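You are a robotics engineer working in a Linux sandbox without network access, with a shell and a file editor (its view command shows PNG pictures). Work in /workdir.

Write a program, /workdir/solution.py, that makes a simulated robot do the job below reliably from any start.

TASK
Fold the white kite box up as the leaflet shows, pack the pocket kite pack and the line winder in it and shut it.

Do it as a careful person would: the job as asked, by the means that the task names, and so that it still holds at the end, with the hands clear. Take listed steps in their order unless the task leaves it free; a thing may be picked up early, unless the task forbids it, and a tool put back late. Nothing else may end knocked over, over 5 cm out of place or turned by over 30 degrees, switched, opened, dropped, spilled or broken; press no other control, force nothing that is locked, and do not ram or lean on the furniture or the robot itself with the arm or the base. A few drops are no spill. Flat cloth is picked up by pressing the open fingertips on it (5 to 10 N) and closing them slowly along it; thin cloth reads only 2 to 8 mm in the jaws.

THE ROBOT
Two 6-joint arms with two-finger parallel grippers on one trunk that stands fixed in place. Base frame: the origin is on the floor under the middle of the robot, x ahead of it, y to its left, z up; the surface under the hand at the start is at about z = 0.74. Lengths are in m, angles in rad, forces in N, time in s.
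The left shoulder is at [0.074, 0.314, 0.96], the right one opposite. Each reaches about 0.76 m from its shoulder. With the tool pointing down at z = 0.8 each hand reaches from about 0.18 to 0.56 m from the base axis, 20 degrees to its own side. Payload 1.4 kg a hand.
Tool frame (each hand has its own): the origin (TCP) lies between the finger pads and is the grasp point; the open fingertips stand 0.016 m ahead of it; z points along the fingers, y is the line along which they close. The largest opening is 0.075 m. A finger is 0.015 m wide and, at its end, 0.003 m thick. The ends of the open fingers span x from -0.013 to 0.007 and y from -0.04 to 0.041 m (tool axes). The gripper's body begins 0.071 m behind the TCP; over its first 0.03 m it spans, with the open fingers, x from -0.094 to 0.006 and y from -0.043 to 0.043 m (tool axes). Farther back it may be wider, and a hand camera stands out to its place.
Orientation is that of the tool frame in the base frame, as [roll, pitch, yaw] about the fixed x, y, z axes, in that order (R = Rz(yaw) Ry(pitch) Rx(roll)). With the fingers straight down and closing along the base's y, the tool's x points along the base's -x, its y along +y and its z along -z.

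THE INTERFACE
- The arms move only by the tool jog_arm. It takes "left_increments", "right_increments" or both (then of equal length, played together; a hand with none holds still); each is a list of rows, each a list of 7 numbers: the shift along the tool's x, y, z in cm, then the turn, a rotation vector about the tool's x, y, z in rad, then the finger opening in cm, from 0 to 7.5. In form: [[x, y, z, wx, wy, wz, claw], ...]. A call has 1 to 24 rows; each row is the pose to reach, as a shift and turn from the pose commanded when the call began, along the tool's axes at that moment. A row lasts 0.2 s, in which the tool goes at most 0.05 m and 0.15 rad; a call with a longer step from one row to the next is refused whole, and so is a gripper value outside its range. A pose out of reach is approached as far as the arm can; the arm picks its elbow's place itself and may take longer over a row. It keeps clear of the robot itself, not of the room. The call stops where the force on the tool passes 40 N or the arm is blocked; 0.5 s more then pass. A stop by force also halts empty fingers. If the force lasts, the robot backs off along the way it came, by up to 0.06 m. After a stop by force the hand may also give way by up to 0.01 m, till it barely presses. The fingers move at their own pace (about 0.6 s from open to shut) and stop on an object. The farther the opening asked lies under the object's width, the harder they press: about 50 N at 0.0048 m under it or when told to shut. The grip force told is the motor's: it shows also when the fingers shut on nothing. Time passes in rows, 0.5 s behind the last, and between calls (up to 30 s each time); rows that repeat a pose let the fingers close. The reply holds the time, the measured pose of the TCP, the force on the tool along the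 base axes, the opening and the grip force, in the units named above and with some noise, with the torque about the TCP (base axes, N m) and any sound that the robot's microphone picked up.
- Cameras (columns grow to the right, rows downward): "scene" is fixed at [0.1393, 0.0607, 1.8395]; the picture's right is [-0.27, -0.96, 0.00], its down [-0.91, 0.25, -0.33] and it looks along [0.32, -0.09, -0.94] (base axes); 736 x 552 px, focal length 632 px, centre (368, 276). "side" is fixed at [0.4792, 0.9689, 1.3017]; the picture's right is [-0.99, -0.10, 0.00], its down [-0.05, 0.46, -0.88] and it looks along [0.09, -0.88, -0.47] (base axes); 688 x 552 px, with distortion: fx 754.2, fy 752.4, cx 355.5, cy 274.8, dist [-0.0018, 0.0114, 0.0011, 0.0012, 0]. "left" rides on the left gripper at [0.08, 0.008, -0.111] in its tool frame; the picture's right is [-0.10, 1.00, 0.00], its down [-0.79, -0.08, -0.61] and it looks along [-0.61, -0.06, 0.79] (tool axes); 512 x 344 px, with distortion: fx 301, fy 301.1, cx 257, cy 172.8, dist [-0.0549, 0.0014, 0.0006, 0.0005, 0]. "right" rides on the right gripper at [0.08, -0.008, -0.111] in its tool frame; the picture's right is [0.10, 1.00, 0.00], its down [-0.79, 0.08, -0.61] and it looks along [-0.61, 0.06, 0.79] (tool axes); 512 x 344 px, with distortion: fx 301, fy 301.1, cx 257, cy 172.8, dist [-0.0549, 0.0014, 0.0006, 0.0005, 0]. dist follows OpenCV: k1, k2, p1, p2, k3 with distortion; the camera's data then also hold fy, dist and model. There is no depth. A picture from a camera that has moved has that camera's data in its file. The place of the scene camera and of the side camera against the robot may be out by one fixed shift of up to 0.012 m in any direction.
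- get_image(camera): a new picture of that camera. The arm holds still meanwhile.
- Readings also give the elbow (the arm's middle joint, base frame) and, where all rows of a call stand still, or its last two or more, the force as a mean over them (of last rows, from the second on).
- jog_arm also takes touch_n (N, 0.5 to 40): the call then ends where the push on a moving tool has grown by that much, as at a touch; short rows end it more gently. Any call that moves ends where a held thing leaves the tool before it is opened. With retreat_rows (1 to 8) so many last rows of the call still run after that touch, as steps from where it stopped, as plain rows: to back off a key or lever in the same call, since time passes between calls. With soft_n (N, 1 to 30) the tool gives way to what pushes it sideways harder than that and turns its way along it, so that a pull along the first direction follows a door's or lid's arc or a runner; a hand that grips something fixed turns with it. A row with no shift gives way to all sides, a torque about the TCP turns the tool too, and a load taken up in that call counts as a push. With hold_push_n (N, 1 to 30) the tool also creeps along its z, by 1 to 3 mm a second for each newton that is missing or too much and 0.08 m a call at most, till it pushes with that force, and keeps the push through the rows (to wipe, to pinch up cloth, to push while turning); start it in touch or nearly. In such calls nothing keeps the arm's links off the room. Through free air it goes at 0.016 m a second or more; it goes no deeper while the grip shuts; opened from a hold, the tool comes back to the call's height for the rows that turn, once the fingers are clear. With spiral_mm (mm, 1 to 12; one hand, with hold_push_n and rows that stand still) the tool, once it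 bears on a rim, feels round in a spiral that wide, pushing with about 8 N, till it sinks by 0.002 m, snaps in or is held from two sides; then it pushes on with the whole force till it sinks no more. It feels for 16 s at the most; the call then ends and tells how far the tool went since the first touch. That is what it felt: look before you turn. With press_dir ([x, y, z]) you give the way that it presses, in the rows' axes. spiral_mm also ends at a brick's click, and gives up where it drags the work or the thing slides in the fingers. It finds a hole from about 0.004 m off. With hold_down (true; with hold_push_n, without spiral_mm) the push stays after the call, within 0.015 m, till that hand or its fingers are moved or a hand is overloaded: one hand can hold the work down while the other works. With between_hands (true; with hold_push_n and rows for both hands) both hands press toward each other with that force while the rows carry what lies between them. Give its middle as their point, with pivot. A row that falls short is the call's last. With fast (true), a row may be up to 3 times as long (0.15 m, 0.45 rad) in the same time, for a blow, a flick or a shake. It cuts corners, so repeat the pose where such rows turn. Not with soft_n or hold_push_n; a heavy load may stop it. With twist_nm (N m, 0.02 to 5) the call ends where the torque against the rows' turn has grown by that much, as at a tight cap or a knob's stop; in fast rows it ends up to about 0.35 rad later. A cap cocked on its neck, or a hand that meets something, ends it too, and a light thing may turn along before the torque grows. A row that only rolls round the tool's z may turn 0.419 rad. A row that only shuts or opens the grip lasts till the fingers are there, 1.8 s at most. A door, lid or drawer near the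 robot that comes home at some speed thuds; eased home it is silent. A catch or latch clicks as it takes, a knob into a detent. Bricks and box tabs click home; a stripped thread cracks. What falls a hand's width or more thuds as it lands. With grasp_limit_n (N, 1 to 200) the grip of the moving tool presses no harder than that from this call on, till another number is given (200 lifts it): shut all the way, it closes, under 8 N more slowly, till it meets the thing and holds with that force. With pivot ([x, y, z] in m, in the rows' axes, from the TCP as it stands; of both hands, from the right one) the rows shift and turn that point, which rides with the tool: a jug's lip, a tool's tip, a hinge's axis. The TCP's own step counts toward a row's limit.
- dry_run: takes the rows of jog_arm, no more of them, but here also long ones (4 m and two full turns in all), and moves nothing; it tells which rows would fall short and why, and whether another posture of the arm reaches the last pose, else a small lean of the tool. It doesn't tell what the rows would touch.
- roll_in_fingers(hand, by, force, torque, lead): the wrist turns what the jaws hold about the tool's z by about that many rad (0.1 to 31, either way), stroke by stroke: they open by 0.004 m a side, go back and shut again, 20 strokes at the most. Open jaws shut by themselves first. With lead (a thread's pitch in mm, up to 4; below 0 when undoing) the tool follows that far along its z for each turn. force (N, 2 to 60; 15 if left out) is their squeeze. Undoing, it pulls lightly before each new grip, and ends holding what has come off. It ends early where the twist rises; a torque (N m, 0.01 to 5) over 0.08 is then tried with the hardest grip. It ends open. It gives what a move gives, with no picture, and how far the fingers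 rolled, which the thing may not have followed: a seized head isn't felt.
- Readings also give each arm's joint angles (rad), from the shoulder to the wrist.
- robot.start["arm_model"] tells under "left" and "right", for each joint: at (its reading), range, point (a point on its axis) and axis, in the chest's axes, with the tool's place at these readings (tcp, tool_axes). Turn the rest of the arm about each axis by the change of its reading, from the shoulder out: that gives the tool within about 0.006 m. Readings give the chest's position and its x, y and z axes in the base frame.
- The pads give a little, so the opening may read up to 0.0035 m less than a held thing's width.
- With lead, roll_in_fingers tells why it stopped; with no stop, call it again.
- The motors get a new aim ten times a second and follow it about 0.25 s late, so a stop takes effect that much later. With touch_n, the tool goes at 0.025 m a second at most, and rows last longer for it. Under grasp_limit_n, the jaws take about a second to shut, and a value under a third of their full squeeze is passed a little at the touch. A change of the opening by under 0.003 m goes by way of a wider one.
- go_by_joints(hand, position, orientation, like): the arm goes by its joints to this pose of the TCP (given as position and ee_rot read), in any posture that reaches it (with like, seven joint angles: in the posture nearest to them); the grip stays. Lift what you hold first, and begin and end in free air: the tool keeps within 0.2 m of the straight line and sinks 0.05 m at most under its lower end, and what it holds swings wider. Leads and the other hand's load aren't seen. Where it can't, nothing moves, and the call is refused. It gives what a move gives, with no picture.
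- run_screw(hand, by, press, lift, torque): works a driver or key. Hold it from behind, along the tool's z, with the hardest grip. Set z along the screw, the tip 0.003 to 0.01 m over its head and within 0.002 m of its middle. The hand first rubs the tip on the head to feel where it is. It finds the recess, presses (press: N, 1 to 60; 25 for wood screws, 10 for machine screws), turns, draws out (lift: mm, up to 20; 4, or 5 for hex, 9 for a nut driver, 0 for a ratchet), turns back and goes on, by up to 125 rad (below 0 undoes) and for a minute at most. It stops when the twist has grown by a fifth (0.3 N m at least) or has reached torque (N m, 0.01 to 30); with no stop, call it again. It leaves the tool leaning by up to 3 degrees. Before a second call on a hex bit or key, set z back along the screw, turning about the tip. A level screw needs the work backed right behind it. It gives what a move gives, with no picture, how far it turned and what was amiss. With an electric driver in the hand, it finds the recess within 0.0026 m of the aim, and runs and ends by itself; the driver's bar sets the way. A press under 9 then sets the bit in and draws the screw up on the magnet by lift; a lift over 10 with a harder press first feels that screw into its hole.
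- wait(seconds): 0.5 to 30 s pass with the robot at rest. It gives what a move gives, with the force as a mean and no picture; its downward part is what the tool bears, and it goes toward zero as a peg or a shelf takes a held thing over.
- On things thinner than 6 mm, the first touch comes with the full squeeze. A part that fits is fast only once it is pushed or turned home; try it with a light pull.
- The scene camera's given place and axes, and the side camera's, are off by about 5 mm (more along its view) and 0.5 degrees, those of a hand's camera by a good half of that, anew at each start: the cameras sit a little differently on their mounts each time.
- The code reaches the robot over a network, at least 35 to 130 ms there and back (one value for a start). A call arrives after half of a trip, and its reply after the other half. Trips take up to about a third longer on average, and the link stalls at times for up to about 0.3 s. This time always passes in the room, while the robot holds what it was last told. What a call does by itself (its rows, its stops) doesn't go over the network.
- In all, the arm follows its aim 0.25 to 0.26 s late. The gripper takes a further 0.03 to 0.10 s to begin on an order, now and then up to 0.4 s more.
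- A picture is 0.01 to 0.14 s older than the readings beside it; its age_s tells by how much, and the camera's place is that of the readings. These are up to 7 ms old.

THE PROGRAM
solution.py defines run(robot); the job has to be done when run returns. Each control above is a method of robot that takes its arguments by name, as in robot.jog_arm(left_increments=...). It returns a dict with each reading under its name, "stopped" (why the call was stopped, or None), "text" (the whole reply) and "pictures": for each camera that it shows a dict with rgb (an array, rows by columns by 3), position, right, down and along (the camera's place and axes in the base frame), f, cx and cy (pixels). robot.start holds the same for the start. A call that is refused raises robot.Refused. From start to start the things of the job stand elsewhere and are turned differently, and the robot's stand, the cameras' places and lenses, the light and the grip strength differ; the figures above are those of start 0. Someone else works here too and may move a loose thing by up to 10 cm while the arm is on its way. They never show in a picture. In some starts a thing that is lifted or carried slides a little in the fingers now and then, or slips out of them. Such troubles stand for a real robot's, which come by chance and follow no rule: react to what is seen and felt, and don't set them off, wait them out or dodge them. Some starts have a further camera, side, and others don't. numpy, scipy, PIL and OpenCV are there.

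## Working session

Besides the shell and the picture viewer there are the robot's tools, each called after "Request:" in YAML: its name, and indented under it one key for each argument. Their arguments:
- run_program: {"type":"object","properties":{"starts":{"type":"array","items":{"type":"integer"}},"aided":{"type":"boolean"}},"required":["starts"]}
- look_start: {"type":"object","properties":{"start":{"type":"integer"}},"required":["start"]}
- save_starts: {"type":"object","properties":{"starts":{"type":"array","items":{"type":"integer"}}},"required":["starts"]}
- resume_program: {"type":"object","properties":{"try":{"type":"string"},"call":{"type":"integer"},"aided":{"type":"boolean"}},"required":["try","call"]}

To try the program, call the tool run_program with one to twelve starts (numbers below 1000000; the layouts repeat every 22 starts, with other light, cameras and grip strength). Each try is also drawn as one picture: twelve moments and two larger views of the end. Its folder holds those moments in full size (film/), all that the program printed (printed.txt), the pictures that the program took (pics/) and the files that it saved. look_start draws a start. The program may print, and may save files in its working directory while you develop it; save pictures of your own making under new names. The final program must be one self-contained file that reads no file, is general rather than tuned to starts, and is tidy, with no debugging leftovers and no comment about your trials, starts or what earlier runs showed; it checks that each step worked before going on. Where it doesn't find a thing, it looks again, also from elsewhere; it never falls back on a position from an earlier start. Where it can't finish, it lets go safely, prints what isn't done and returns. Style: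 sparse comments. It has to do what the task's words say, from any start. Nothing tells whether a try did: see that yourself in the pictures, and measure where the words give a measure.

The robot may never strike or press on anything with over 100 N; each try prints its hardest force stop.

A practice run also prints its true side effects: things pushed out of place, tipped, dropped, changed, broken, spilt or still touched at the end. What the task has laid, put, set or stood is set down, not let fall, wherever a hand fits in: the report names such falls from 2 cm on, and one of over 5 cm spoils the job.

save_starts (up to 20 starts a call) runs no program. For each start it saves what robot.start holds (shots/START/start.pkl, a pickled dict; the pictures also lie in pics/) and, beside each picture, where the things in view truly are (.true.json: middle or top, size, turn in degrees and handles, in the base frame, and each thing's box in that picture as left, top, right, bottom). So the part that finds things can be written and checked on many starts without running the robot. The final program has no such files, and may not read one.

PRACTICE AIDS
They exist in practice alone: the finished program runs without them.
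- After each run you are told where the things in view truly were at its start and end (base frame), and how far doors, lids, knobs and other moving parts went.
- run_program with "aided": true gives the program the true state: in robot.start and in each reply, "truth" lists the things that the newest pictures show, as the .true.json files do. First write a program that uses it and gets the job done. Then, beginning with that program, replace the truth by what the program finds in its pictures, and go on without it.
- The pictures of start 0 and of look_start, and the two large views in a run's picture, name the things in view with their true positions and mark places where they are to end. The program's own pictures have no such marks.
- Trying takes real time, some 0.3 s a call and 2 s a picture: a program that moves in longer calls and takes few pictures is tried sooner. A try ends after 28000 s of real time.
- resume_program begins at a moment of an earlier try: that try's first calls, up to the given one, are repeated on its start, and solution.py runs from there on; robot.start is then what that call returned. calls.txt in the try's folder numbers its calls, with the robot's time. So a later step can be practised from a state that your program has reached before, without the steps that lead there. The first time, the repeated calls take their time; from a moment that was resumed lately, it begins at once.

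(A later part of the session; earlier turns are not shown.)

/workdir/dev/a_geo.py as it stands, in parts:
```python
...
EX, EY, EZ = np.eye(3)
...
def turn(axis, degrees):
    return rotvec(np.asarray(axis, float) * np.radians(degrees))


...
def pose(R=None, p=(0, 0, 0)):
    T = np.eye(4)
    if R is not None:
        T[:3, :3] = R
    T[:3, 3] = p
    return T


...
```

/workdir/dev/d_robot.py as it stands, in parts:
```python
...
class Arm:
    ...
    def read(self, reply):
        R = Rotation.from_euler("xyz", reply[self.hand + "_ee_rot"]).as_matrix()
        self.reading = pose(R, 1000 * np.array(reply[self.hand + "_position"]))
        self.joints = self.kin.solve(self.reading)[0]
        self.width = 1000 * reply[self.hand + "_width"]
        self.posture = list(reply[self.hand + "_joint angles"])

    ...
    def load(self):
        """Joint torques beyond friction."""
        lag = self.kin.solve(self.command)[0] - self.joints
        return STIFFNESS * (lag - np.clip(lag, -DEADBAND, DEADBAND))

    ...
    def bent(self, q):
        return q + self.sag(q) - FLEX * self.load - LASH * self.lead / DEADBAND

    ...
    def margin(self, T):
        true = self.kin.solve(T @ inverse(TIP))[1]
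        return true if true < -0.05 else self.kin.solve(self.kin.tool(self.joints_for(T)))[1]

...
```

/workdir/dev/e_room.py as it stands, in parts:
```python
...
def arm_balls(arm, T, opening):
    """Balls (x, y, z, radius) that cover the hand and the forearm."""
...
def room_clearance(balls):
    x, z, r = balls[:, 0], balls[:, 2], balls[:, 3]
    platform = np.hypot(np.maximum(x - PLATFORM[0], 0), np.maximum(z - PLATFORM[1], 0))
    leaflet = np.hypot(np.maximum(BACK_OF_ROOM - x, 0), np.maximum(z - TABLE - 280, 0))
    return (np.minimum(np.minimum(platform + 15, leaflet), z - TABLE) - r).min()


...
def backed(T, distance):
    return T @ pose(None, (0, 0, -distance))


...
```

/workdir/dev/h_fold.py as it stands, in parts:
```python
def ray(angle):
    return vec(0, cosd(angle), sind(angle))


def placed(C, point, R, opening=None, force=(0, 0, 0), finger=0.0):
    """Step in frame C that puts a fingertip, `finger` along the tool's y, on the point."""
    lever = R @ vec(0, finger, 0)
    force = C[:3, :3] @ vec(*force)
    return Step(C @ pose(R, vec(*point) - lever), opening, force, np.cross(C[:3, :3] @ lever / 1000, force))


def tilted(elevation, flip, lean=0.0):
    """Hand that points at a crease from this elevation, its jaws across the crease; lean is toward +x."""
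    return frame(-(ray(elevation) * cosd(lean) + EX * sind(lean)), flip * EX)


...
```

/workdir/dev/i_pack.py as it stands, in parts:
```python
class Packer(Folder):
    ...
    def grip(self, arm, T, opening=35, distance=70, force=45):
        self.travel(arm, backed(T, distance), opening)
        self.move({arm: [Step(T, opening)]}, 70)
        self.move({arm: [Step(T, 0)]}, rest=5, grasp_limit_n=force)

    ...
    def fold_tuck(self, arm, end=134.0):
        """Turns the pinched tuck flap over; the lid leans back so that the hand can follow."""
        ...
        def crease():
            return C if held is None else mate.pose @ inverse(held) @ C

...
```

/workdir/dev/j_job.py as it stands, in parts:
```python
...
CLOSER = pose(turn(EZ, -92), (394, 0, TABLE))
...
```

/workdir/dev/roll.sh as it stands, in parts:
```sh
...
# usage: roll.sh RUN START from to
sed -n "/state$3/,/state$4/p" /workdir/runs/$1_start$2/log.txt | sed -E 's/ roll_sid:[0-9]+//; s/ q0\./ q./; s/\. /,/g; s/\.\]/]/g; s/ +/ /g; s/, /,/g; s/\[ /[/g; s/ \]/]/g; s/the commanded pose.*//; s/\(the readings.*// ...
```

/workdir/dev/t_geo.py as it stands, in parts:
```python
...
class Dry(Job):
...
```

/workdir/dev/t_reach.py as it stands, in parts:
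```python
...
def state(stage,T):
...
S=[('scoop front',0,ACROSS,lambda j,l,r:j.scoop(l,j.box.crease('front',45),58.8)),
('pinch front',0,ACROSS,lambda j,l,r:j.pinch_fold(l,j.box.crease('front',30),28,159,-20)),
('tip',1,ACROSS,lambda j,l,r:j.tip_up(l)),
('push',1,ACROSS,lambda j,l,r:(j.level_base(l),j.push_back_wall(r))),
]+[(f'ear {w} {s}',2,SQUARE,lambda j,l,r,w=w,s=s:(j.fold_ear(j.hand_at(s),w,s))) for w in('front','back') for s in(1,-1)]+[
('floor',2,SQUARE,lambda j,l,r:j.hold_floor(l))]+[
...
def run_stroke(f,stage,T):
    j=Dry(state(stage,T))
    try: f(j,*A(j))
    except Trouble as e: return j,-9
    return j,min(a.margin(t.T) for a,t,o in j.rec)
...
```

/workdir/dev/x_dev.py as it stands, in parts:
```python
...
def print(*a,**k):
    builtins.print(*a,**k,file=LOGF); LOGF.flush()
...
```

```bash
cd /workdir && python - <<'E'
import json,glob,numpy as np
np.set_printoptions(precision=2,suppress=True)
for r in ('070_start14','070_start15','070_start17','070_start19','070_start16','070_start10'):
  for h in ('right','left'):
    out=[]
    for f in sorted(glob.glob(f'runs/{r}/pics/*_{h}.json')):
        n=int(f.split('/')[-1].split('_')[0])
        d=json.load(open(f))
        if 330<n<450: out.append(f"{n}:{np.round(np.array(d['along'])[2],2)}")
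    print(r,h,*out)
E
grep -h "find \|take \|NOTE 3[5-9]\|NOTE 4" runs/070_start{14,15,17,19}/log.txt | cut -c1-120 | awk '!s[$2$3$4$5]++' | head -50
```

```text
070_start14 right 367:-0.28 385:-0.28 417:-0.09 439:-0.09 442:-0.62 447:-0.09
070_start14 left 366:-0.29 384:-0.29 416:-0.29 421:-0.81 429:-0.8 438:-0.29 446:-0.29
070_start15 right 357:-0.29 375:-0.29 420:-0.09 439:-0.09 442:-0.6 447:-0.09
070_start15 left 356:-0.31 374:-0.3 419:-0.3 423:-0.81 430:-0.8 438:-0.31 446:-0.31
070_start17 right 331:-0.27 370:-0.27 388:-0.27 430:-0.08
070_start17 left 369:-0.31 387:-0.3 429:-0.3 436:-0.8 443:-0.78
070_start19 right 366:-0.33 383:-0.33 428:-0.12 440:-0.12
070_start19 left 365:-0.3 382:-0.3 427:-0.3 439:-0.3 446:-0.79
070_start16 right 335:-0.33 369:-0.33 387:-0.33 422:-0.34 445:-0.34
070_start16 left 334:-0.28 368:-0.28 386:-0.28 421:-0.28 428:-0.79 436:-0.75 444:-0.28
070_start10 right 335:-0.29 369:-0.29 387:-0.29 422:-0.31 444:-0.3
070_start10 left 334:-0.32 368:-0.32 386:-0.32 421:-0.32 428:-0.83 435:-0.8 443:-0.32
36 find pack [344, 305] 76 ([343, 305, 749], -106.0, 0)
44 find pack [368, 370] 76 ([368, 372, 749], -105.0, 0)
45 find nder [400, -460] 34 ([399, -467, 748], 33.0, 0)
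== state1 at call 122: find and place the blank (cpu 17)
  NOTE 367 latch:1342 stopped in row 4 (left hand): the held thing left the tool; the commanded pose is now the measured
  NOTE 369 latch:1344 heard: click, click
379 find pack [371, 372] 76 ([368, 372, 749], -105.0, 0)
386 take True 45.4 ([368, 372, 749], -105.0, 0)
400 find nder [404, -460] 32 ([399, -467, 748], 33.0, 0)
402 take False 74.6 ([399, -467, 748], 33.0, 0)
408 find nder [404, -458] 34 ([399, -467, 748], 33.0, 0)
36 find pack [372, 438] -42 ([366, 438, 749], 138.0, 0)
37 find nder [356, -224] 23 ([357, -232, 748], 23.0, 0)
45 find nder [364, -372] 23 ([366, -380, 748], 23.0, 0)
== state1 at call 114: find and place the blank (cpu 16)
  NOTE 298 latch:1333 right hand out of reach, approached as far as the arm can: row 1 (row 1: the arm can't take that p
  NOTE 363 latch:1342 stopped in row 2 (left hand): the held thing left the tool; the commanded pose is now the measured
  NOTE 370 latch:1342 stopped in row 5 (left hand): the held thing left the tool; the commanded pose is now the measured
  NOTE 372 latch:1344 heard: click, click
382 find pack [360, 448] -40 ([366, 438, 749], 138.0, 0)
388 take True 45.1 ([366, 438, 749], 138.0, 0)
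401 find nder [362, -370] 23 ([366, -380, 748], 23.0, 0)
403 take False 74.3 ([366, -380, 748], 23.0, 0)
414 take False 74.0 ([366, -380, 748], 23.0, 0)
456 take False 74.2 ([366, -380, 748], 23.0, 0)
467 take False 74.4 ([366, -380, 748], 23.0, 0)
478 take False 73.6 ([366, -380, 748], 23.0, 0)
35 find pack [352, 294] 174 ([354, 299, 749], -7.0, 0)
43 find pack [368, 376] 176 ([369, 381, 749], -7.0, 0)
44 find nder [362, -246] -175 ([361, -249, 748], 6.0, 0)
52 find nder [356, -372] -175 ([357, -378, 748], 6.0, 0)
== state1 at call 130: find and place the blank (cpu 16)
  NOTE 376 latch:1344 stopped in row 4 (left hand): the held thing left the tool; the commanded pose is now the measured
  NOTE 383 latch:1344 heard: click, click
396 find pack [368, 377] 176 ([369, 381, 749], -7.0, 0)
402 take True 45.4 ([369, 381, 749], -7.0, 0)
415 find nder [358, -372] -175 ([357, -378, 748], 6.0, 0)
417 take False 73.6 ([357, -378, 748], 6.0, 0)
428 take False 74.6 ([357, -378, 748], 6.0, 0)
439 take False 74.2 ([357, -378, 748], 6.0, 0)
37 find pack [536, 324] 126 ([545, 327, 749], -54.0, 0)
45 find pack [485, 376] 126 ([494, 379, 749], -53.0, 0)
46 find nder [458, -254] 142 ([465, -258, 748], -38.0, 0)
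54 find nder [460, -374] -37 ([468, -380, 748], -38.0, 0)
== state1 at call 128: find and place the blank (cpu 16)
  NOTE 372 latch:1344 stopped in row 5 (left hand): the held thing left the tool; the commanded pose is now the measured
  NOTE 375 latch:1342 stopped in row 5 (left hand): the held thing left the tool; the commanded pose is now the measured
  NOTE 380 latch:1344 heard: click, click
411 take True 45.3 ([494, 379, 749], -53.0, 0)
429 take False 74.0 ([468, -380, 748], -38.0, 0)
```

```bash
cd /workdir && sed -n '365,396p' runs/070_start13/calls.txt | tr '\n' ';'; echo; sed -n 1,44p dev/a_geo.py | grep -v '^$'
```

```text
365 748.7 s get_image;366 749.4 s get_image;367 754.5 s jog_arm;368 759.5 s jog_arm;369 759.6 s get_image;370 762.9 s jog_arm;371 763.0 s get_image;372 764.9 s jog_arm;373 766.0 s jog_arm;374 769.0 s jog_arm;375 770.6 s jog_arm;376 776.4 s jog_arm;377 781.7 s jog_arm;378 781.8 s get_image;379 784.1 s jog_arm;380 785.7 s jog_arm;381 787.3 s jog_arm;382 789.5 s jog_arm;383 792.1 s jog_arm;384 797.2 s jog_arm;385 797.2 s get_image;386 797.3 s get_image;387 797.4 s get_image;388 798.5 s get_image;389 803.9 s jog_arm;390 808.9 s jog_arm;391 809.0 s get_image;392 811.8 s jog_arm;393 811.9 s get_image;394 817.0 s jog_arm;395 819.0 s jog_arm;396 819.1 s get_image;
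import re
from contextlib import suppress
from itertools import product
import cv2
import numpy as np
from scipy.optimize import least_squares
from scipy.spatial.transform import Rotation
# Lengths are in mm. Box frame: u along the box, v toward the lid, z up from the table.
HANDS = ("left", "right")
SIDE = {"left": 1, "right": -1}
EX, EY, EZ = np.eye(3)
def vec(*a):
    return np.array(a, float)
def unit(v):
    v = np.asarray(v, float)
    return v / np.linalg.norm(v)
def wrap(a):
    return (a + 180.0) % 360.0 - 180.0
def sind(a):
    return np.sin(np.radians(a))
def cosd(a):
    return np.cos(np.radians(a))
def heading(v):
    return np.degrees(np.arctan2(v[1], v[0]))
def rotvec(v):
    return cv2.Rodrigues(np.asarray(v, float))[0]
```

```bash
cd /workdir
for s in 0 5 18 13 16; do echo "=== $s"; sed -n '/state1 /,/state3 /p' runs/070_start$s/log.txt | cut -c1-190 | head -16; done; cat dev/t_reach.py
```

```text
=== 0
== state1 at call 98: find and place the blank (cpu 17)
115 raise_front [448, 87] 160 e[-9, 3]+0 front=28 F27 B0 q0.82
128 raise_front [454, 87] 160 e[-9, 3]+0 front=87 fe+=-12 fe-=-12 F87 B0 q0.81
== state2 at call 128: raise the front wall (cpu 18)
146 raise_back [453, 88] 160 e[-9, 2]+0 front=87(+6) back=21 F93 B21 q0.79
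153   pushed [461, 106] 158 back=113 lid=3
      l tip [  31.2 -171.7   97.6] aim [  28.8 -171.7   97.9] F [-4.  -1.  -1.9] w 0.0
      r tip [34.8 35.6  3.4] aim [35.   8.3 34. ] F [ 1.5  0.  -6.8] w 0.0
160 raise_back [481, 162] 178 e[-10, 3]-0 back=68 lid=1 F86 B68 q0.75
172 bring_to [437, 83] 160 e[-9, 3]+0 front=83 back=64 F84 B65 q0.78
178 raise_back [437, 83] 160 e[-10, 2]+0  F83 B65 q0.77
185   pushed [442, 101] 158 tilt 6 back=109 lid=4
      l tip [  30.6 -173.3   97.9] aim [  29.3 -172.3   97.9] F [-0.7 -0.2 -0.4] w 0.0
      r tip [40.9 40.5  3.6] aim [35.   8.3 34. ] F [-0.8 -4.1 -9.5] w 0.0
192 raise_back [466, 177] -176 e[-9, 2]+0 back=68 lid=1 F83 B68 q0.73
204 bring_to [433, 85] 160 e[-8, 2]+0 front=81 back=65 F81 B66 q0.76
=== 5
== state1 at call 132: find and place the blank (cpu 18)
154 raise_front [445, 86] 156 e[-4, 4]+0 front=27 F27 B0 q0.92
167 raise_front [454, 89] 157 e[-5, 4]+0 front=87 fe+=-13 fe-=-13 F87 B0 q0.88
== state2 at call 167: raise the front wall (cpu 19)
179 bring_to [433, 81] 160 e[-5, 4]+0  F87 B0 q0.85
197 raise_back [433, 82] 161 e[-5, 4]-1 front=87(+3) back=21 F90 B21 q0.83
204   pushed [461, 153] 161 back=96 lid=2
      l tip [  30.8 -172.4   97.9] aim [  28.9 -171.4   97.9] F [-0.6 -0.1 -0.2] w 0.0
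      r tip [36.7 32.5  2.6] aim [35.   8.3 34. ] F [ 1.  -0.5 -6.4] w 0.0
211 raise_back [470, 183] 169 e[-5, 3]+0 back=65 F86 B66 q0.81
223 bring_to [431, 80] 160 e[-5, 5]+0 front=84 back=62 lid=1 F84 B62 q0.82
229 raise_back [431, 80] 160 e[-5, 5]+0  F84 B62 q0.82
236   pushed [452, 216] 179 back=76
      l tip [  32.3 -171.6   98.8] aim [  29.8 -171.4   97.9] F [-2.5 -0.6 -1.6] w 0.0
      r tip [40.1 34.8  3. ] aim [35.   8.3 34. ] F [-0.1 -2.2 -7.7] w 0.0
243 raise_back [453, 217] 180 e[-5, 4]-0 back=65 F84 B65 q0.75
=== 18
== state1 at call 133: find and place the blank (cpu 18)
  NOTE 145 scoop:1098 stopped in row 7 (left hand): the force on the tool passed its limit at 40 N (the readings are from after the 
155 raise_front [428, 93] 164 e[-12, -1]-0 front=32 F31 B0 q0.91
168 raise_front [432, 93] 163 e[-12, 0]+0 front=87 fe+=-13 fe-=-13 F87 B0 q0.92
== state2 at call 168: raise the front wall (cpu 19)
186 raise_back [432, 94] 163 e[-12, -1]+0 back=21 F87 B21 q0.89
  NOTE 191 push_back_wall:1201 the right forearm leant on something, up to 4 N
193   pushed [452, 286] 174 tilt 4 back=48 fe+=-12
      l tip [  30.  -171.1   97.6] aim [  30.  -171.5   97.9] F [ 0.  -0.4  0. ] w 0.0
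      r tip [38.9 34.7  2.7] aim [35.   8.3 34. ] F [-0.1 -2.5 -8. ] w 0.0
200 raise_back [453, 287] 174 e[-33, -194]-11 back=48(+36) be+=0(-11) be-=0(-11) F87 B85 q0.00
  TRACKFAIL back be- be+ T
212 bring_to [427, 92] 160 e[-11, -1]-0 front=84 F84 B47 q0.85
218 raise_back [427, 92] 160 e[-12, -1]-0  F84 B47 q0.81
  NOTE 223 push_back_wall:1201 the right forearm leant on something, up to 7 N
225   pushed [458, 283] 170 tilt 9 back=52
=== 13
== state1 at call 110: find and place the blank (cpu 16)
127 raise_front [440, 84] 157 e[-2, 0]+1 front=25 F25 B0 q0.82
140 raise_front [451, 88] 158 e[-2, 0]+0 front=87 fe+=-12 fe-=-12 F87 B0 q0.83
== state2 at call 140: raise the front wall (cpu 17)
158 raise_back [451, 89] 158 e[-3, 0]+1 back=21 F86 B20 q0.80
165   pushed [454, 94] 158 front=85 back=143 be+=-12 be-=-12
      l tip [  31.4 -170.5   97.7] aim [  28.9 -170.7   97.9] F [-3.8 -1.1 -1.7] w 0.0
      r tip [33.8  4.9 38.7] aim [35.   8.3 34. ] F [  0.4  -0.2 -14.1] w 0.0
172 raise_back [457, 102] 156 e[-3, 0]+0 back=85 be+=-11 F86 B85 q0.77
== state3 at call 172: raise the back wall (cpu 19)
=== 16
== state1 at call 138: find and place the blank (cpu 17)
155 raise_front [424, 93] 158 e[6, -1]+0 front=28 F28 B0 q0.83
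168 raise_front [430, 96] 159 e[7, -2]-0 front=87 fe+=-12 fe-=-12 F87 B0 q0.81
== state2 at call 168: raise the front wall (cpu 19)
186 raise_back [431, 97] 159 e[6, -2]-0 front=85 back=21 F86 B21 q0.81
193   pushed [434, 106] 159 back=144 be+=-13 be-=-13
      l tip [  30.1 -170.3   98.2] aim [  29.2 -170.7   97.9] F [ 0. -0. -0.] w 0.0
      r tip [31.6  0.4 41.9] aim [35.   8.3 34. ] F [  0.3  -1.9 -15.1] w 0.0
200 raise_back [434, 106] 158 e[6, -2]+0 back=85 be+=-12(+7) F85 B85 q0.74
  TRACKFAIL be+
== state3 at call 200: raise the back wall (cpu 20)
exec(open('/workdir/dev/t_geo.py').read())
def state(stage,T):
    a={}
    if stage>=1: a.update({'front':87,('front ear',1):-12,('front ear',-1):-12})
    if stage>=2: a.update({'back':83,('back ear',1):-5,('back ear',-1):-5})
    if stage>=3: a.update({(w+' ear',s):88 for w in('front','back') for s in (1,-1)}); a.update(front=80,back=75)
    if stage>=4: a.update(front=86,back=85)
    if stage>=5: a.update({(p,s):v for p,v in(('outer',89.5),('top',83),('inner',96.5)) for s in(1,-1)}); a.update(back=88,front=87)
    if stage>=6: a.update({('wing',1):91,('wing',-1):91})
    if stage>=7: a.update(tuck=68,lid=2)
    if stage>=8: a.update(lid=36)
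    return Box(T,a)
OPT={'v':0}
def A(j): return j.arms['left'],j.arms['right']
S=[('scoop front',0,ACROSS,lambda j,l,r:j.scoop(l,j.box.crease('front',45),58.8)),
('pinch front',0,ACROSS,lambda j,l,r:j.pinch_fold(l,j.box.crease('front',30),28,159,-20)),
('tip',1,ACROSS,lambda j,l,r:j.tip_up(l)),
('push',1,ACROSS,lambda j,l,r:(j.level_base(l),j.push_back_wall(r))),
]+[(f'ear {w} {s}',2,SQUARE,lambda j,l,r,w=w,s=s:(j.fold_ear(j.hand_at(s),w,s))) for w in('front','back') for s in(1,-1)]+[
('floor',2,SQUARE,lambda j,l,r:j.hold_floor(l))]+[
(f'stand {w} {s}',3,SQUARE,lambda j,l,r,w=w,s=s:(j.stand_wall(j.hand_at(s),w,s,93),j.let_go(j.hand_at(s)))) for w in('front','back') for s in(1,-1)]+[
(f'scoop {s}',4,SQUARE,lambda j,l,r,s=s:j.scoop(j.hand_at(s),j.box.crease(('inner',s),-15),56.4,33,(s,),22*s)) for s in(1,-1)]+[
(f'base {s}',4,SQUARE,lambda j,l,r,s=s:j.hold_base(j.hand_at(s),s)) for s in(1,-1)]+[
(f'roll {s}',4,SQUARE,lambda j,l,r,s=s:j.roll_side(j.hand_at(s),s,False)) for s in(1,-1)]+[
('regain',4,SQUARE,lambda j,l,r:(j.box.angles.update({('outer',1):52,('top',1):56,('inner',1):61}),j.roll_side(r,1,False))),
('hold tuck',5,SQUARE,lambda j,l,r:(j.hold_tuck(l),j.let_go(l,34,45))),
('wing',5,SQUARE,lambda j,l,r:j.fold_wing(r,152)),
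('tuck',6,SQUARE,lambda j,l,r:(j.hold_tuck(r),j.fold_tuck(r))),
('rim',6,SQUARE,lambda j,l,r:(j.hold_rim(l),j.unhold(l))),
('lower',7,SQUARE,lambda j,l,r:j.lower_lid(r)),
('shut',8,SQUARE,lambda j,l,r:j.shut(r))]
Arm.pose=property(lambda s:s.aim.T if hasattr(s,'aim') else s.tool_at(s.joints)@TIP)
def run_stroke(f,stage,T):
    j=Dry(state(stage,T))
    try: f(j,*A(j))
    except Trouble as e: return j,-9
    return j,min(a.margin(t.T) for a,t,o in j.rec)
def table(names=None):
  for name,stage,T,f in S:
    if names and not name.startswith(names): continue
    j,m=run_stroke(f,stage,T)
    ms=[a.margin(t.T) for a,t,o in j.rec]; i=int(np.argmin(ms)) if ms else 0
    out=[run_stroke(f,stage,pose(None,(dx,dy,0))@T@pose(turn(EZ,da)))[1] for dx,dy,da in((-15,0,0),(15,0,0),(0,-15,0),(0,15,0),(0,0,-5),(0,0,5))]
    print(f'{name:14} m={m:.2f} step {i}/{len(ms)}',why(j.rec[i][0],j.rec[i][1].T)[0] if ms else '',np.array(out))
if __name__=='__main__':
    print(np.degrees(L.kin.range).round().T); table(tuple(sys.argv[1:]))
```

```bash
cd /workdir && ls runs/070_start18/pics | grep png | sed -n 40,62p | tr '\n' ' '; cat dev/t_geo.py; cat dev/b_model.py | sed -n 1,75p
```

```text
144_right.png 149_right.png 151_right.png 153_right.png 155_right.png 158_right.png 160_scene.png 183_scene.png 184_left.png 185_right.png 197_scene.png 198_left.png 199_right.png 218_scene.png 219_right.png 225_scene.png 226_side.png 231_scene.png 232_left.png 233_right.png 244_scene.png 245_left.png 246_right.png exec(open('/workdir/dev/t_lib.py').read())
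def short(n): return n if isinstance(n,str) else ''.join(w[0] for w in n[0].split())+'+-'[n[1]<0]
def gaps(b,T,w,skip=()):
    pts=skin(w); P=apply(T,pts); out=[(P[:,2].min()-740,'table',pts[P[:,2].argmin()])]
    for n,Tp,o in zip(NAMES,b.poses(),OUTLINES):
        if n in skip: continue
        p=apply(inverse(Tp),P); e=np.roll(o,-1,0)-o; d=p[:,None,:2]-o; d-=e*np.clip((d*e).sum(2)/(e*e).sum(1),0,1)[...,None]
        D=np.sqrt(np.where(inside(o,p),0,(d*d).sum(2).min(1))+p[:,2]**2)-HALF; out.append((D.min(),short(n),pts[D.argmin()]))
    return sorted(out,key=lambda r:r[0])
class Rob:
    start=st
    def wait(s,**k): return None
class Dry(Job):
    def __init__(s,b):
        super().__init__(Rob()); s.box=b; s.rec=[]
        for a in s.arms.values(): a.aim=Step(s.rest_pose(a),0)
    def note(s,r): pass
    def probe(s,t): pass
    def travel(s,arm,T,opening=None,speed=0): s.move({arm:[Step(T,opening)]})
    def move(s,paths,*a,**k):
        for i in range(max(map(len,paths.values()))):
            for arm,p in paths.items():
                t=p[min(i,len(p)-1)]; arm.aim=Step(t.T,arm.aim.opening if t.opening is None else t.opening); arm.width=max(arm.aim.opening,3); s.rec.append((arm,arm.aim,s.other(arm).aim))
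        return True
    def report(s,skip=(),near=12,only=None):
        for i,(arm,t,o) in enumerate(s.rec):
            if only is not None and i not in only: continue
            g=gaps(s.box,t.T,t.opening,skip); bg=ball_gap(arm_balls(arm,t.T,t.opening),arm_balls(s.other(arm),o.T,o.opening))
            print(i,arm.hand[0],apply(inverse(s.box.T),t.T[:3,3]).round(),f'm{arm.margin(t.T):.2f}',f'mate{bg:.0f}' if bg<70 else '',*[f'{n}:{d:.0f}@{p.round().astype(int).tolist()}' for d,n,p in g if d<near])
def mk(x,y,yaw,front=0,back=0,ears=(0,0,0,0),**k):
    b=box(x,y,yaw,front=front,back=back,**k); b.angles.update(dict(zip([('front ear',1),('back ear',1),('front ear',-1),('back ear',-1)],ears))); return b


HALF = 1.5
TABLE = 740.0


def mirrored(half):
    return half + [(-u, v) for u, v in reversed(half)]


def make_panels():
    """name: (parent, point on the crease, crease axis, outline in the flat blank)."""
    notch = [(7.8, -107.5), (11, -115.3)]
    corner = [(76, 225), (76, 254), (74, 263), (69, 271), (62, 275.3), (55, 276.5)]
    panels = {
        "base": (None, None, None, mirrored([(93.3, -56.5), (93.3, 56.5)])),
        "front": ("base", (0, -56.5), -EX, mirrored([(2, -104.4)] + notch + [(90, -115.3), (90, -56.5)])),
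        "back": ("base", (0, 56.5), EX, mirrored([(90, 56.5), (90, 115.4)])),
        "lid": ("back", (0, 115.4), EX, mirrored([(82, 115.4), (82, 225)])),
        "tuck": ("lid", (0, 225), EX, mirrored(corner)),
    }
    ear = [(90, 59.5), (138, 59.5), (141.7, 63), (141.7, 97), (116.5, 111), (90, 113.6)]
    wing = [(82, 117.2), (90, 119), (103, 127.5), (115, 141), (131.3, 165), (131.3, 200), (82, 217)]
    for s in (1, -1):
        for name, parent, u, outline in (
                ("front ear", "front", 90, [(u, -v) for u, v in ear]),
                ("back ear", "back", 90, ear),
                ("wing", "lid", 82, wing),
                ("outer", "base", 93.3, [(93.3, -57.7), (152.3, -57.7), (152.3, 57.7), (93.3, 57.7)]),
                ("top", ("outer", s), 152.3, [(152.3, -54.3), (159.1, -54.3), (159.1, 54.3), (152.3, 54.3)]),
                ("inner", ("top", s), 159.1, [(159.1, -54), (215.5, -50.5), (215.5, 50.5), (159.1, 54)])):
            panels[name, s] = (parent, (s * u, 0), -s * EY, [(s * a, b) for a, b in outline])
    return panels


PANELS = make_panels()
NAMES = list(PANELS)
OUTLINES = [np.array(PANELS[n][3], float) for n in NAMES]
SLOTS = [np.array([(s * u, t * v) for u, v in ((84, 18), (88.3, 18), (88.3, 41), (84, 41))])
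         for s in (1, -1) for t in (1, -1)]


def panel_poses(angles):
    """Pose of each panel's mid-plane in the box frame; points keep their flat (u, v, 0)."""
    out = {"base": pose(None, (0, 0, HALF))}
    for name in NAMES[1:]:
        parent, point, axis, _ = PANELS[name]
        angle = angles.get(name, 0.0)
        out[name] = out[parent] @ about(vec(*point, 0), axis, angle) if angle else out[parent]
    return out


def inside(outline, points):
    a, b = outline, np.roll(outline, -1, 0)
    x, y = points[:, :1], points[:, 1:2]
    dy = np.where(a[:, 1] == b[:, 1], 1e-9, b[:, 1] - a[:, 1])
    cross = ((a[:, 1] > y) != (b[:, 1] > y)) & (x < a[:, 0] + (y - a[:, 1]) * (b[:, 0] - a[:, 0]) / dy)
    return cross.sum(1) % 2 == 1


def make_rim(spacing=4.5):
    """Points along every panel's border: panel, place, outward normal, panel across a crease."""
    rows = []
    for i, outline in list(enumerate(OUTLINES)) + [(0, slot) for slot in SLOTS]:
        hole = outline is not OUTLINES[i]
        for a, b in zip(outline, np.roll(outline, -1, 0)):
            count = int(np.linalg.norm(b - a) / spacing)
            normal = unit([b[1] - a[1], a[0] - b[0]])
            if inside(outline, np.array([(a + b) / 2 + 0.2 * normal]))[0] != hole:
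                normal = -normal
            for k in range(count):
                p = a + (b - a) * (k + 0.5) / count
                across = [j for j, o in enumerate(OUTLINES) if j != i and inside(o, np.array([p + 0.3 * normal]))[0]]
                rows.append((i, *p, *normal, across[0] if across else -1, hole))
    rows = np.array(rows)
```

```bash
cd /workdir && python - <<'E'
import cv2,numpy as np,glob,os
fs=['runs/070_start18/pics/226_side.png','runs/070_start18/pics/225_scene.png']
for s in (0,5):
    sd=sorted(glob.glob(f'runs/070_start{s}/pics/*_side.png')); print(sd[:4])
    sc=[f for f in sd if '000_' not in f]
    if sc: fs.append(sc[0])
ims=[cv2.resize(cv2.imread(f),(688,552)) for f in fs]
while len(ims)<4: ims.append(ims[0]*0)
cv2.imwrite('v/a.png',np.vstack([np.hstack(ims[:2]),np.hstack(ims[2:4])]))
E
```

```text
['runs/070_start0/pics/000_side.png', 'runs/070_start0/pics/185_side.png', 'runs/070_start0/pics/218_side.png', 'runs/070_start0/pics/251_side.png']
['runs/070_start5/pics/000_side.png', 'runs/070_start5/pics/238_side.png', 'runs/070_start5/pics/270_side.png', 'runs/070_start5/pics/302_side.png']
```

View /workdir/v/a.png

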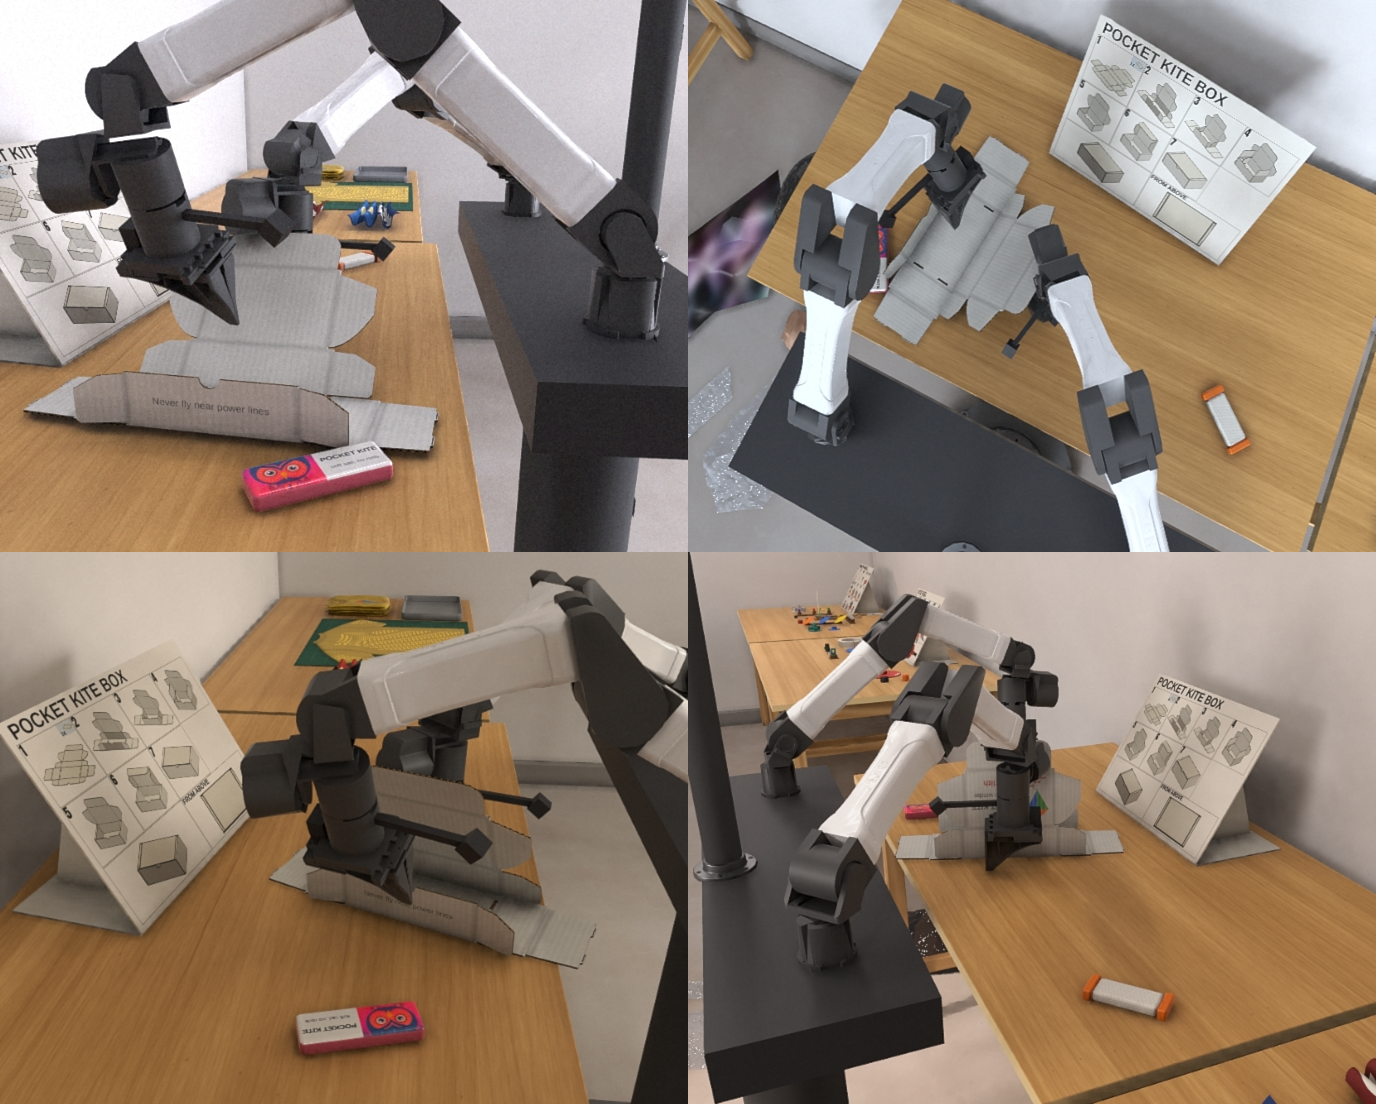

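```bash
cd /workdir && for s in 13 14 15 17 19 16 20 10; do echo "== $s: $(grep 'gap\|state7\|state8' runs/070_start$s/log.txt | sed -E 's/ +[0-9]+ gap //; s/ w /:/; s/ clicks 0//; s/ clicks /!/; s/ z [0-9]+//; s/== state.*/ ||/' | tr '\n' ' ')"; done; grep -h "rolled" runs/070_start{13,14,15,17,19,16,20,10}/log.txt | cut -c1-140; sed -n '/state6/,$p' runs/070_start21/log.txt | grep -v "tip\|gap" | cut -c1-170 | head -24
```

```text
== 13: 11.5:19.1 11.5:14.1 11:12.2 bear:11.9 10.3:10.1 bear:10.1!2  || 11.5:19.5 11.5:17.9 11.5:13.2 11:11.1 bear:11.1 10.3:10.4 bear:10.5 9.7:9.4 bear:9.4!2  || 
== 14: 11.5:18.6 11.5:16.6 11.5:13.0 11:10.7 bear:10.9 10.3:10.4 bear:10.4 9.7:9.9 bear:9.4!2  || 11.5:19.5 11.5:16.2 11.5:13.1 11:10.6 bear:10.7!2  || 
== 15: 11.5:16.9 11.5:12.4 11:12.4 bear:12.2 10.3:11.4 bear:11.4 9.7:10.0 bear:9.5!2  || 11.5:18.2 11.5:16.9 11.5:16.7 11.5:15.8 11:14.3 bear:13.7 10.3:10.3 bear:10.6 9.7:9.0 bear:9.0 9.1:9.0 bear:9.4!2  || 
== 17: 11.5:18.2 11.5:14.7 11.5:11.2 11:11.5 bear:10.6!2  || 11.5:19.2 11.5:15.0 11.5:14.4 11:14.7 bear:13.4 10.3:10.6 bear:10.2 9.7:10.2 bear:10.2 9.1:9.3 bear:9.6!2  || 
== 19: 11.5:19.2 11.5:14.6 11.5:14.0 11:13.1 bear:12.8 10.3:10.9 bear:10.9 9.7:9.2 bear:9.3 9.1:9.3!2  || 11.5:19.1 11.5:18.5 11.5:16.4 11.5:14.6 11:13.4 bear:12.3 10.3:10.6 bear:10.4 9.7:9.2 bear:9.3 9.1:9.3 bear:9.3!2  || 
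== 16: 0:12.5 0:8.6 soft:9.3 bear:9.3!2  || 0:18.9 0:8.6 soft:8.6 bear:8.6 11:10.9 bear:10.9 10.3:10.2 bear:9.9 9.7:9.0!2  || 
== 20: 0:8.6 soft:8.6 bear:8.6 11:10.0 bear:12.0 10.3:10.8 bear:10.8 9.7:9.0 bear:9.0 9.1:9.2 bear:9.4!2  || 0:18.8 0:16.0 0:8.4 soft:9.0 bear:9.4!2  || 
== 10: 0:17.7 0:8.7 soft:9.3 bear:9.3!2  || 0:18.3 0:15.5 0:8.7 soft:8.7 bear:8.7 11:11.5 bear:11.5 10.3:9.9 bear:9.9!2  || 
289   rolled [400, -3] -89 back=87 fe+=90 be+=90 o+=90 t+=98 i+=53 be-=90
340   rolled [400, 6] -90 fe-=89 be-=89 o-=89 t-=98 i-=54
301   rolled [394, -6] -90 back=87 fe+=89 be+=89 o+=89 t+=98 i+=59 be-=90
359   rolled [397, 1] -89 fe-=89 be-=89 o-=89 i-=58
295   rolled [398, -3] -89 front=87 back=87 fe+=89 be+=89 o+=89 t+=98 i+=55 be-=89
350   rolled [397, -3] -89 fe-=89 be-=89 o-=89 t-=98 i-=52
313   rolled [400, -1] -89 back=86 fe+=89 be+=89 o+=89 t+=98 i+=56 be-=89
364   rolled [401, 9] -89 fe-=89 be-=89 o-=89 t-=98 i-=54
302   rolled [409, 0] -91 back=87 fe+=89 be+=89 o+=89 t+=98 i+=55 be-=90
358   rolled [414, 1] -88 fe-=89 be-=89 o-=89 t-=98 i-=56
317   rolled [392, -3] -89 front=86 back=87 be+=89 o+=89 t+=98 i+=55 be-=89
363   rolled [393, 9] -90 fe-=90 be-=90 o-=90 t-=98 i-=53
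269   rolled [399, -3] -91 fe+=89 be+=89 o+=89 t+=98 i+=54
366   rolled [407, -38] -89 fe-=89 be-=89 o-=89 t-=97 i-=50
317   rolled [397, -13] -90 be+=90 o+=90 t+=98 i+=54 be-=90
363   rolled [399, -5] -90 fe-=89 be-=89 o-=89 i-=54
== state6 at call 286: stand the long walls up (cpu 26)
303 fold_side [402, -5] -90 e[-2, 2]-0 t+=-2 i+=13(-2) F87 B85 q0.66
321   rolled [401, -4] -90 be+=89 o+=89 t+=98 i+=56 be-=90
330 fold_side [396, -3] -94 e[-3, 2]-0 fe+=88(+4) be+=85(+5) o+=51 t+=57(-11) i+=29(+17) be-=85 F88 B85 q0.61
  TRACKFAIL i+ t+
344   rolled [421, 40] -94 back=92 be+=131 o+=80 t+=70 i+=42
401 fold_side [422, 74] -97 e[-3, 2]+0 front=87(-4) t+=57(-3) i+=39(+19) F83 B85 q0.66
  TRACKFAIL i+
413 bring_to [402, -2] -90 e[-2, 2]+0 be+=85 o+=41(-3) t+=56(+3) i+=39(+5) F82 B84 q0.68
427   rolled [424, 48] -89 back=87 fe+=127 be+=119 o+=74 i+=57
484 fold_side [435, 70] -96 e[-3, 2]-0 t+=57(-6) i+=44(+14) F88 B85 q0.71
  TRACKFAIL i+
496 bring_to [403, -1] -90 e[-2, 1]-0 fe+=88 be+=83(+2) o+=41 i+=44(+4) F87 B84 q0.65
510   rolled [421, 48] -89 back=90 be+=131 o+=74 t+=61 i+=54
573 fold_side [433, 74] -96 e[-2, 1]+0 t+=24(+30) i+=71(-16) F88 B85 q0.69
  TRACKFAIL i+ t+
TROUBLE 573 Trouble('a side wall does not click home') ['<lambda>:1819', 'fold_side:1725', 'attempts:1626']
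582 carry_out [433, 74] -96 e[-2, 1]+0 t+=24(+9) i+=71(+4) F88 B85 q0.64
  TRACKFAIL t+
594 bring_to [402, 0] -90 e[-2, 1]-0 fe+=84 be+=85 o+=41(-3) i+=71(+8) F86 B84 q0.61
  TRACKFAIL i+
608   rolled [418, 42] -89 back=92 fe+=88 be+=135 o+=79 t+=26 i+=90
669 fold_side [420, 78] -93 e[-3, 2]-1 t+=24(+17) i+=71(-8) F86 B85 q0.70
  TRACKFAIL i+ t+
```

```bash
cd /workdir && python dev/t_reach.py hold wing tuck rim lower shut; cat dev/t_lib.py | head -30
```

```text
[[-148.  -88.    2.  -88.    2. -118.]
 [ 173.  118.  175.   88.  178.  118.]]
hold tuck      m=0.27 step 0/5 [ 22.  37.  57.  73.  56. -63.] [0.32 0.2  0.28 0.26 0.14 0.38]
wing           m=0.28 step 2/45 [  1.  14.  93.  72.  55. -75.] [0.28 0.28 0.28 0.28 0.28 0.17]
tuck           m=0.12 step 27/31 [ 46.  25. 154. -81. 100. -82.] [0.09 0.14 0.09 0.15 0.14 0.1 ]
rim            m=0.21 step 2/6 [ 13.  28. 123.  21.  59. 106.] [0.2  0.22 0.16 0.27 0.33 0.09]
lower          m=0.44 step 0/19 [ 15.  43.  71.  51.  28. -57.] [0.44 0.43 0.43 0.45 0.46 0.39]
shut           m=0.49 step 6/40 [ 32.  41.  73.  60.  54. -51.] [0.54 0.43 0.48 0.49 0.59 0.39]
import pickle,sys,glob
for f in sorted(glob.glob('/workdir/dev/[a-s]_*.py')): exec(open(f).read())
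np.set_printoptions(precision=2,suppress=True,linewidth=170)
st=pickle.load(open('/workdir/shots/11/start.pkl','rb'))
class Fake: start=st
ARM={h:Arm(st,h) for h in HANDS}
L,R=ARM['left'],ARM['right']
def marg(arm,T): return arm.kin.solve(T@inverse(TIP))[1]
def why(arm,T):
    q,m=arm.kin.solve(T@inverse(TIP)); return np.degrees(q).round(),round(m,2)
def box(x,y,yaw,**k): return Box(pose(turn(EZ,yaw),(x,y,740)),k)
def skin(width=0):
    """points on the gripper, fingertip frame"""
    pts=[]
    prof=[(0,-7,8,3),(-35,-30,9,7.5),(-72,-58,9,24),(-91,-94,9,24)]
    for z in np.arange(0,-92,-7.):
        x0,x1,t=[np.interp(-z,[-p[0] for p in prof],[p[i] for p in prof]) for i in (1,2,3)]
        for x in np.linspace(x0,x1,4):
            for s in (1,-1): pts+=[(x,s*(width/2+t),z),(x,s*width/2,z)]
    pts+=[(x,y,z) for x in np.linspace(-94,7,6) for y in np.linspace(-45,45,5) for z in (-86,-115)]
    pts+=[(-44+34*cosd(a),34*sind(a),z) for a in range(0,360,45) for z in (-140,-170,-200,-230)]
    pts+=[(88+x,y,-132+z) for x in (-22,22) for y in (-25,25) for z in (-22,22)]+[(x,0,-140) for x in (10,35,60)]
    return np.array(pts)
def gap(b,T,pts):
    P=apply(T,pts); return min(b.distance(P).min(),P[:,2].min()-740)
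```

```bash
cd /workdir && cat > /tmp/t1.py <<'E'
exec(open('/workdir/dev/t_reach.py').read().split("if __name__")[0])
for lean in (30,36,44,52,60):
  for along in (34,):
    out=[]
    for (x,y,yaw,back,lid) in ((400,0,-90,88,0),(400,0,-90,84,-2),(410,0,-94,84,-2),(410,0,-86,84,-2),(388,0,-90,88,4),(394,0,-92,84,-2)):
        b=state(5,pose(turn(EZ,yaw),(x,y,740))).bent({'back':back,'lid':lid}); j=Dry(b); arm=j.arms['right']; side=1
        C=b.crease('tuck',along)
        T=placed(C,25*ray(0),tilted(0,side,lean*side)).T
        out.append(f'{arm.margin(T):.2f}/{arm.margin(backed(T,45)):.2f}/{arm.margin(backed(T,70)):.2f}')
    print(lean,*out,why(arm,backed(T,45))[0])
j,m=run_stroke(S[-4][3],6,CLOSER); print(S[-4][0]); print(np.array([a.margin(t.T) for a,t,o in j.rec])); 
for i in (0,16,17,20,26,27,28,30): print(i,why(j.rec[i][0],j.rec[i][1].T))
E
python /tmp/t1.py
```

```text
30 0.33/0.15/0.02 -0.25/-0.38/-0.46 -0.10/-0.36/-0.43 -0.40/-0.54/-0.63 0.52/0.36/0.26 0.09/-0.30/-0.38 [ 23.  60.  14. 100.  60. -61.]
36 0.44/0.27/0.16 0.15/-0.26/-0.34 0.21/-0.08/-0.30 -0.31/-0.43/-0.52 0.62/0.46/0.37 0.25/0.03/-0.19 [ 21.  49.  36.  86.  54. -62.]
44 0.59/0.41/0.31 0.34/0.13/-0.02 0.42/0.23/0.10 0.08/-0.30/-0.38 0.76/0.59/0.49 0.43/0.24/0.11 [ 17.  41.  53.  74.  46. -63.]
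52 0.68/0.55/0.43 0.52/0.31/0.17 0.61/0.42/0.29 0.31/0.05/-0.18 0.71/0.68/0.60 0.61/0.41/0.28 [ 14.  37.  65.  65.  39. -63.]
60 0.54/0.51/0.50 0.51/0.47/0.32 0.53/0.50/0.47 0.49/0.22/0.05 0.58/0.53/0.51 0.52/0.49/0.43 [ 12.  34.  75.  55.  31. -63.]
tuck
[0.34 0.51 0.51 0.65 0.78 0.91 1.03 1.05 1.02 0.88 0.75 0.72 0.69 0.67 0.65 0.55 0.41 0.27 0.13 0.55 0.83 0.92 0.88 0.75 0.63 0.52 0.39 0.12 0.48 0.48 0.29]
0 (array([ 23.,  33.,  63.,  69.,  57., -60.]), np.float64(0.34))
16 (array([ 36.,  30., 137., -64.,  91., -79.]), np.float64(0.42))
17 (array([ 35.,  37., 136., -72.,  91., -82.]), np.float64(0.28))
20 (array([ 33.,  21., 127., -31.,  84., -71.]), np.float64(0.83))
26 (array([ 46.,  18., 151., -65., 100., -78.]), np.float64(0.4))
27 (array([ 49.,  25., 155., -81., 104., -82.]), np.float64(0.13))
28 (array([ 43.,  16., 148., -58.,  98., -76.]), np.float64(0.47))
30 (array([ 45.,   3., 159., -56.,  99., -76.]), np.float64(0.28))
```

```bash
cd /workdir && cat > /tmp/t1.py <<'E'
exec(open('/workdir/dev/t_reach.py').read().split("if __name__")[0])
LEAN=[36]
def on_tuck(self, arm, lid, fold, torque=0.0, pull=0.0):
        side, C = -arm.side, self.box.bent({"lid": lid}).crease("tuck", -34 * arm.side)
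        return placed(C, 25 * ray(fold), tilted(fold, side, LEAN[0] * side), 0, -pull * EZ)
Dry.on_tuck=on_tuck
for lean in (36,44,50,56):
    LEAN[0]=lean; out=[]
    for (x,y,yaw,back,lid) in ((400,0,-90,88,0),(400,0,-90,84,-2),(410,0,-94,84,-2),(410,0,-86,84,-2),(385,0,-90,88,4),(385,0,-96,88,4),(394,0,-92,84,-2)):
        b=state(6,pose(turn(EZ,yaw),(x,y,740))).bent({'back':back,'lid':lid}); j=Dry(b); arm=j.arms['right']
        j.grip(arm,j.on_tuck(arm,lid,0).T,40,42); j.fold_tuck(arm)
        ms=[a.margin(t.T) for a,t,o in j.rec]; rc=min(room_clearance(arm_balls(a,t.T,0)[12:]) for a,t,o in j.rec)
        out.append(f'{min(ms):.2f}@{np.argmin(ms)}/{rc:.0f}')
    print(lean,*out)
E
python /tmp/t1.py
```

```text
36 0.12@27/9 -0.26@0/29 -0.04@0/32 -0.43@0/41 0.09@27/-3 0.10@18/-8 0.05@0/22
44 0.05@27/15 0.15@0/33 0.24@0/35 -0.29@0/48 0.02@27/2 0.03@27/-6 0.21@18/25
50 0.02@27/21 0.19@27/38 0.20@27/39 0.02@0/55 -0.02@27/8 -0.02@27/-2 0.17@27/29
56 -0.01@27/30 0.16@27/46 0.16@27/46 0.16@0/65 -0.05@27/17 -0.07@27/4 0.13@27/36
```

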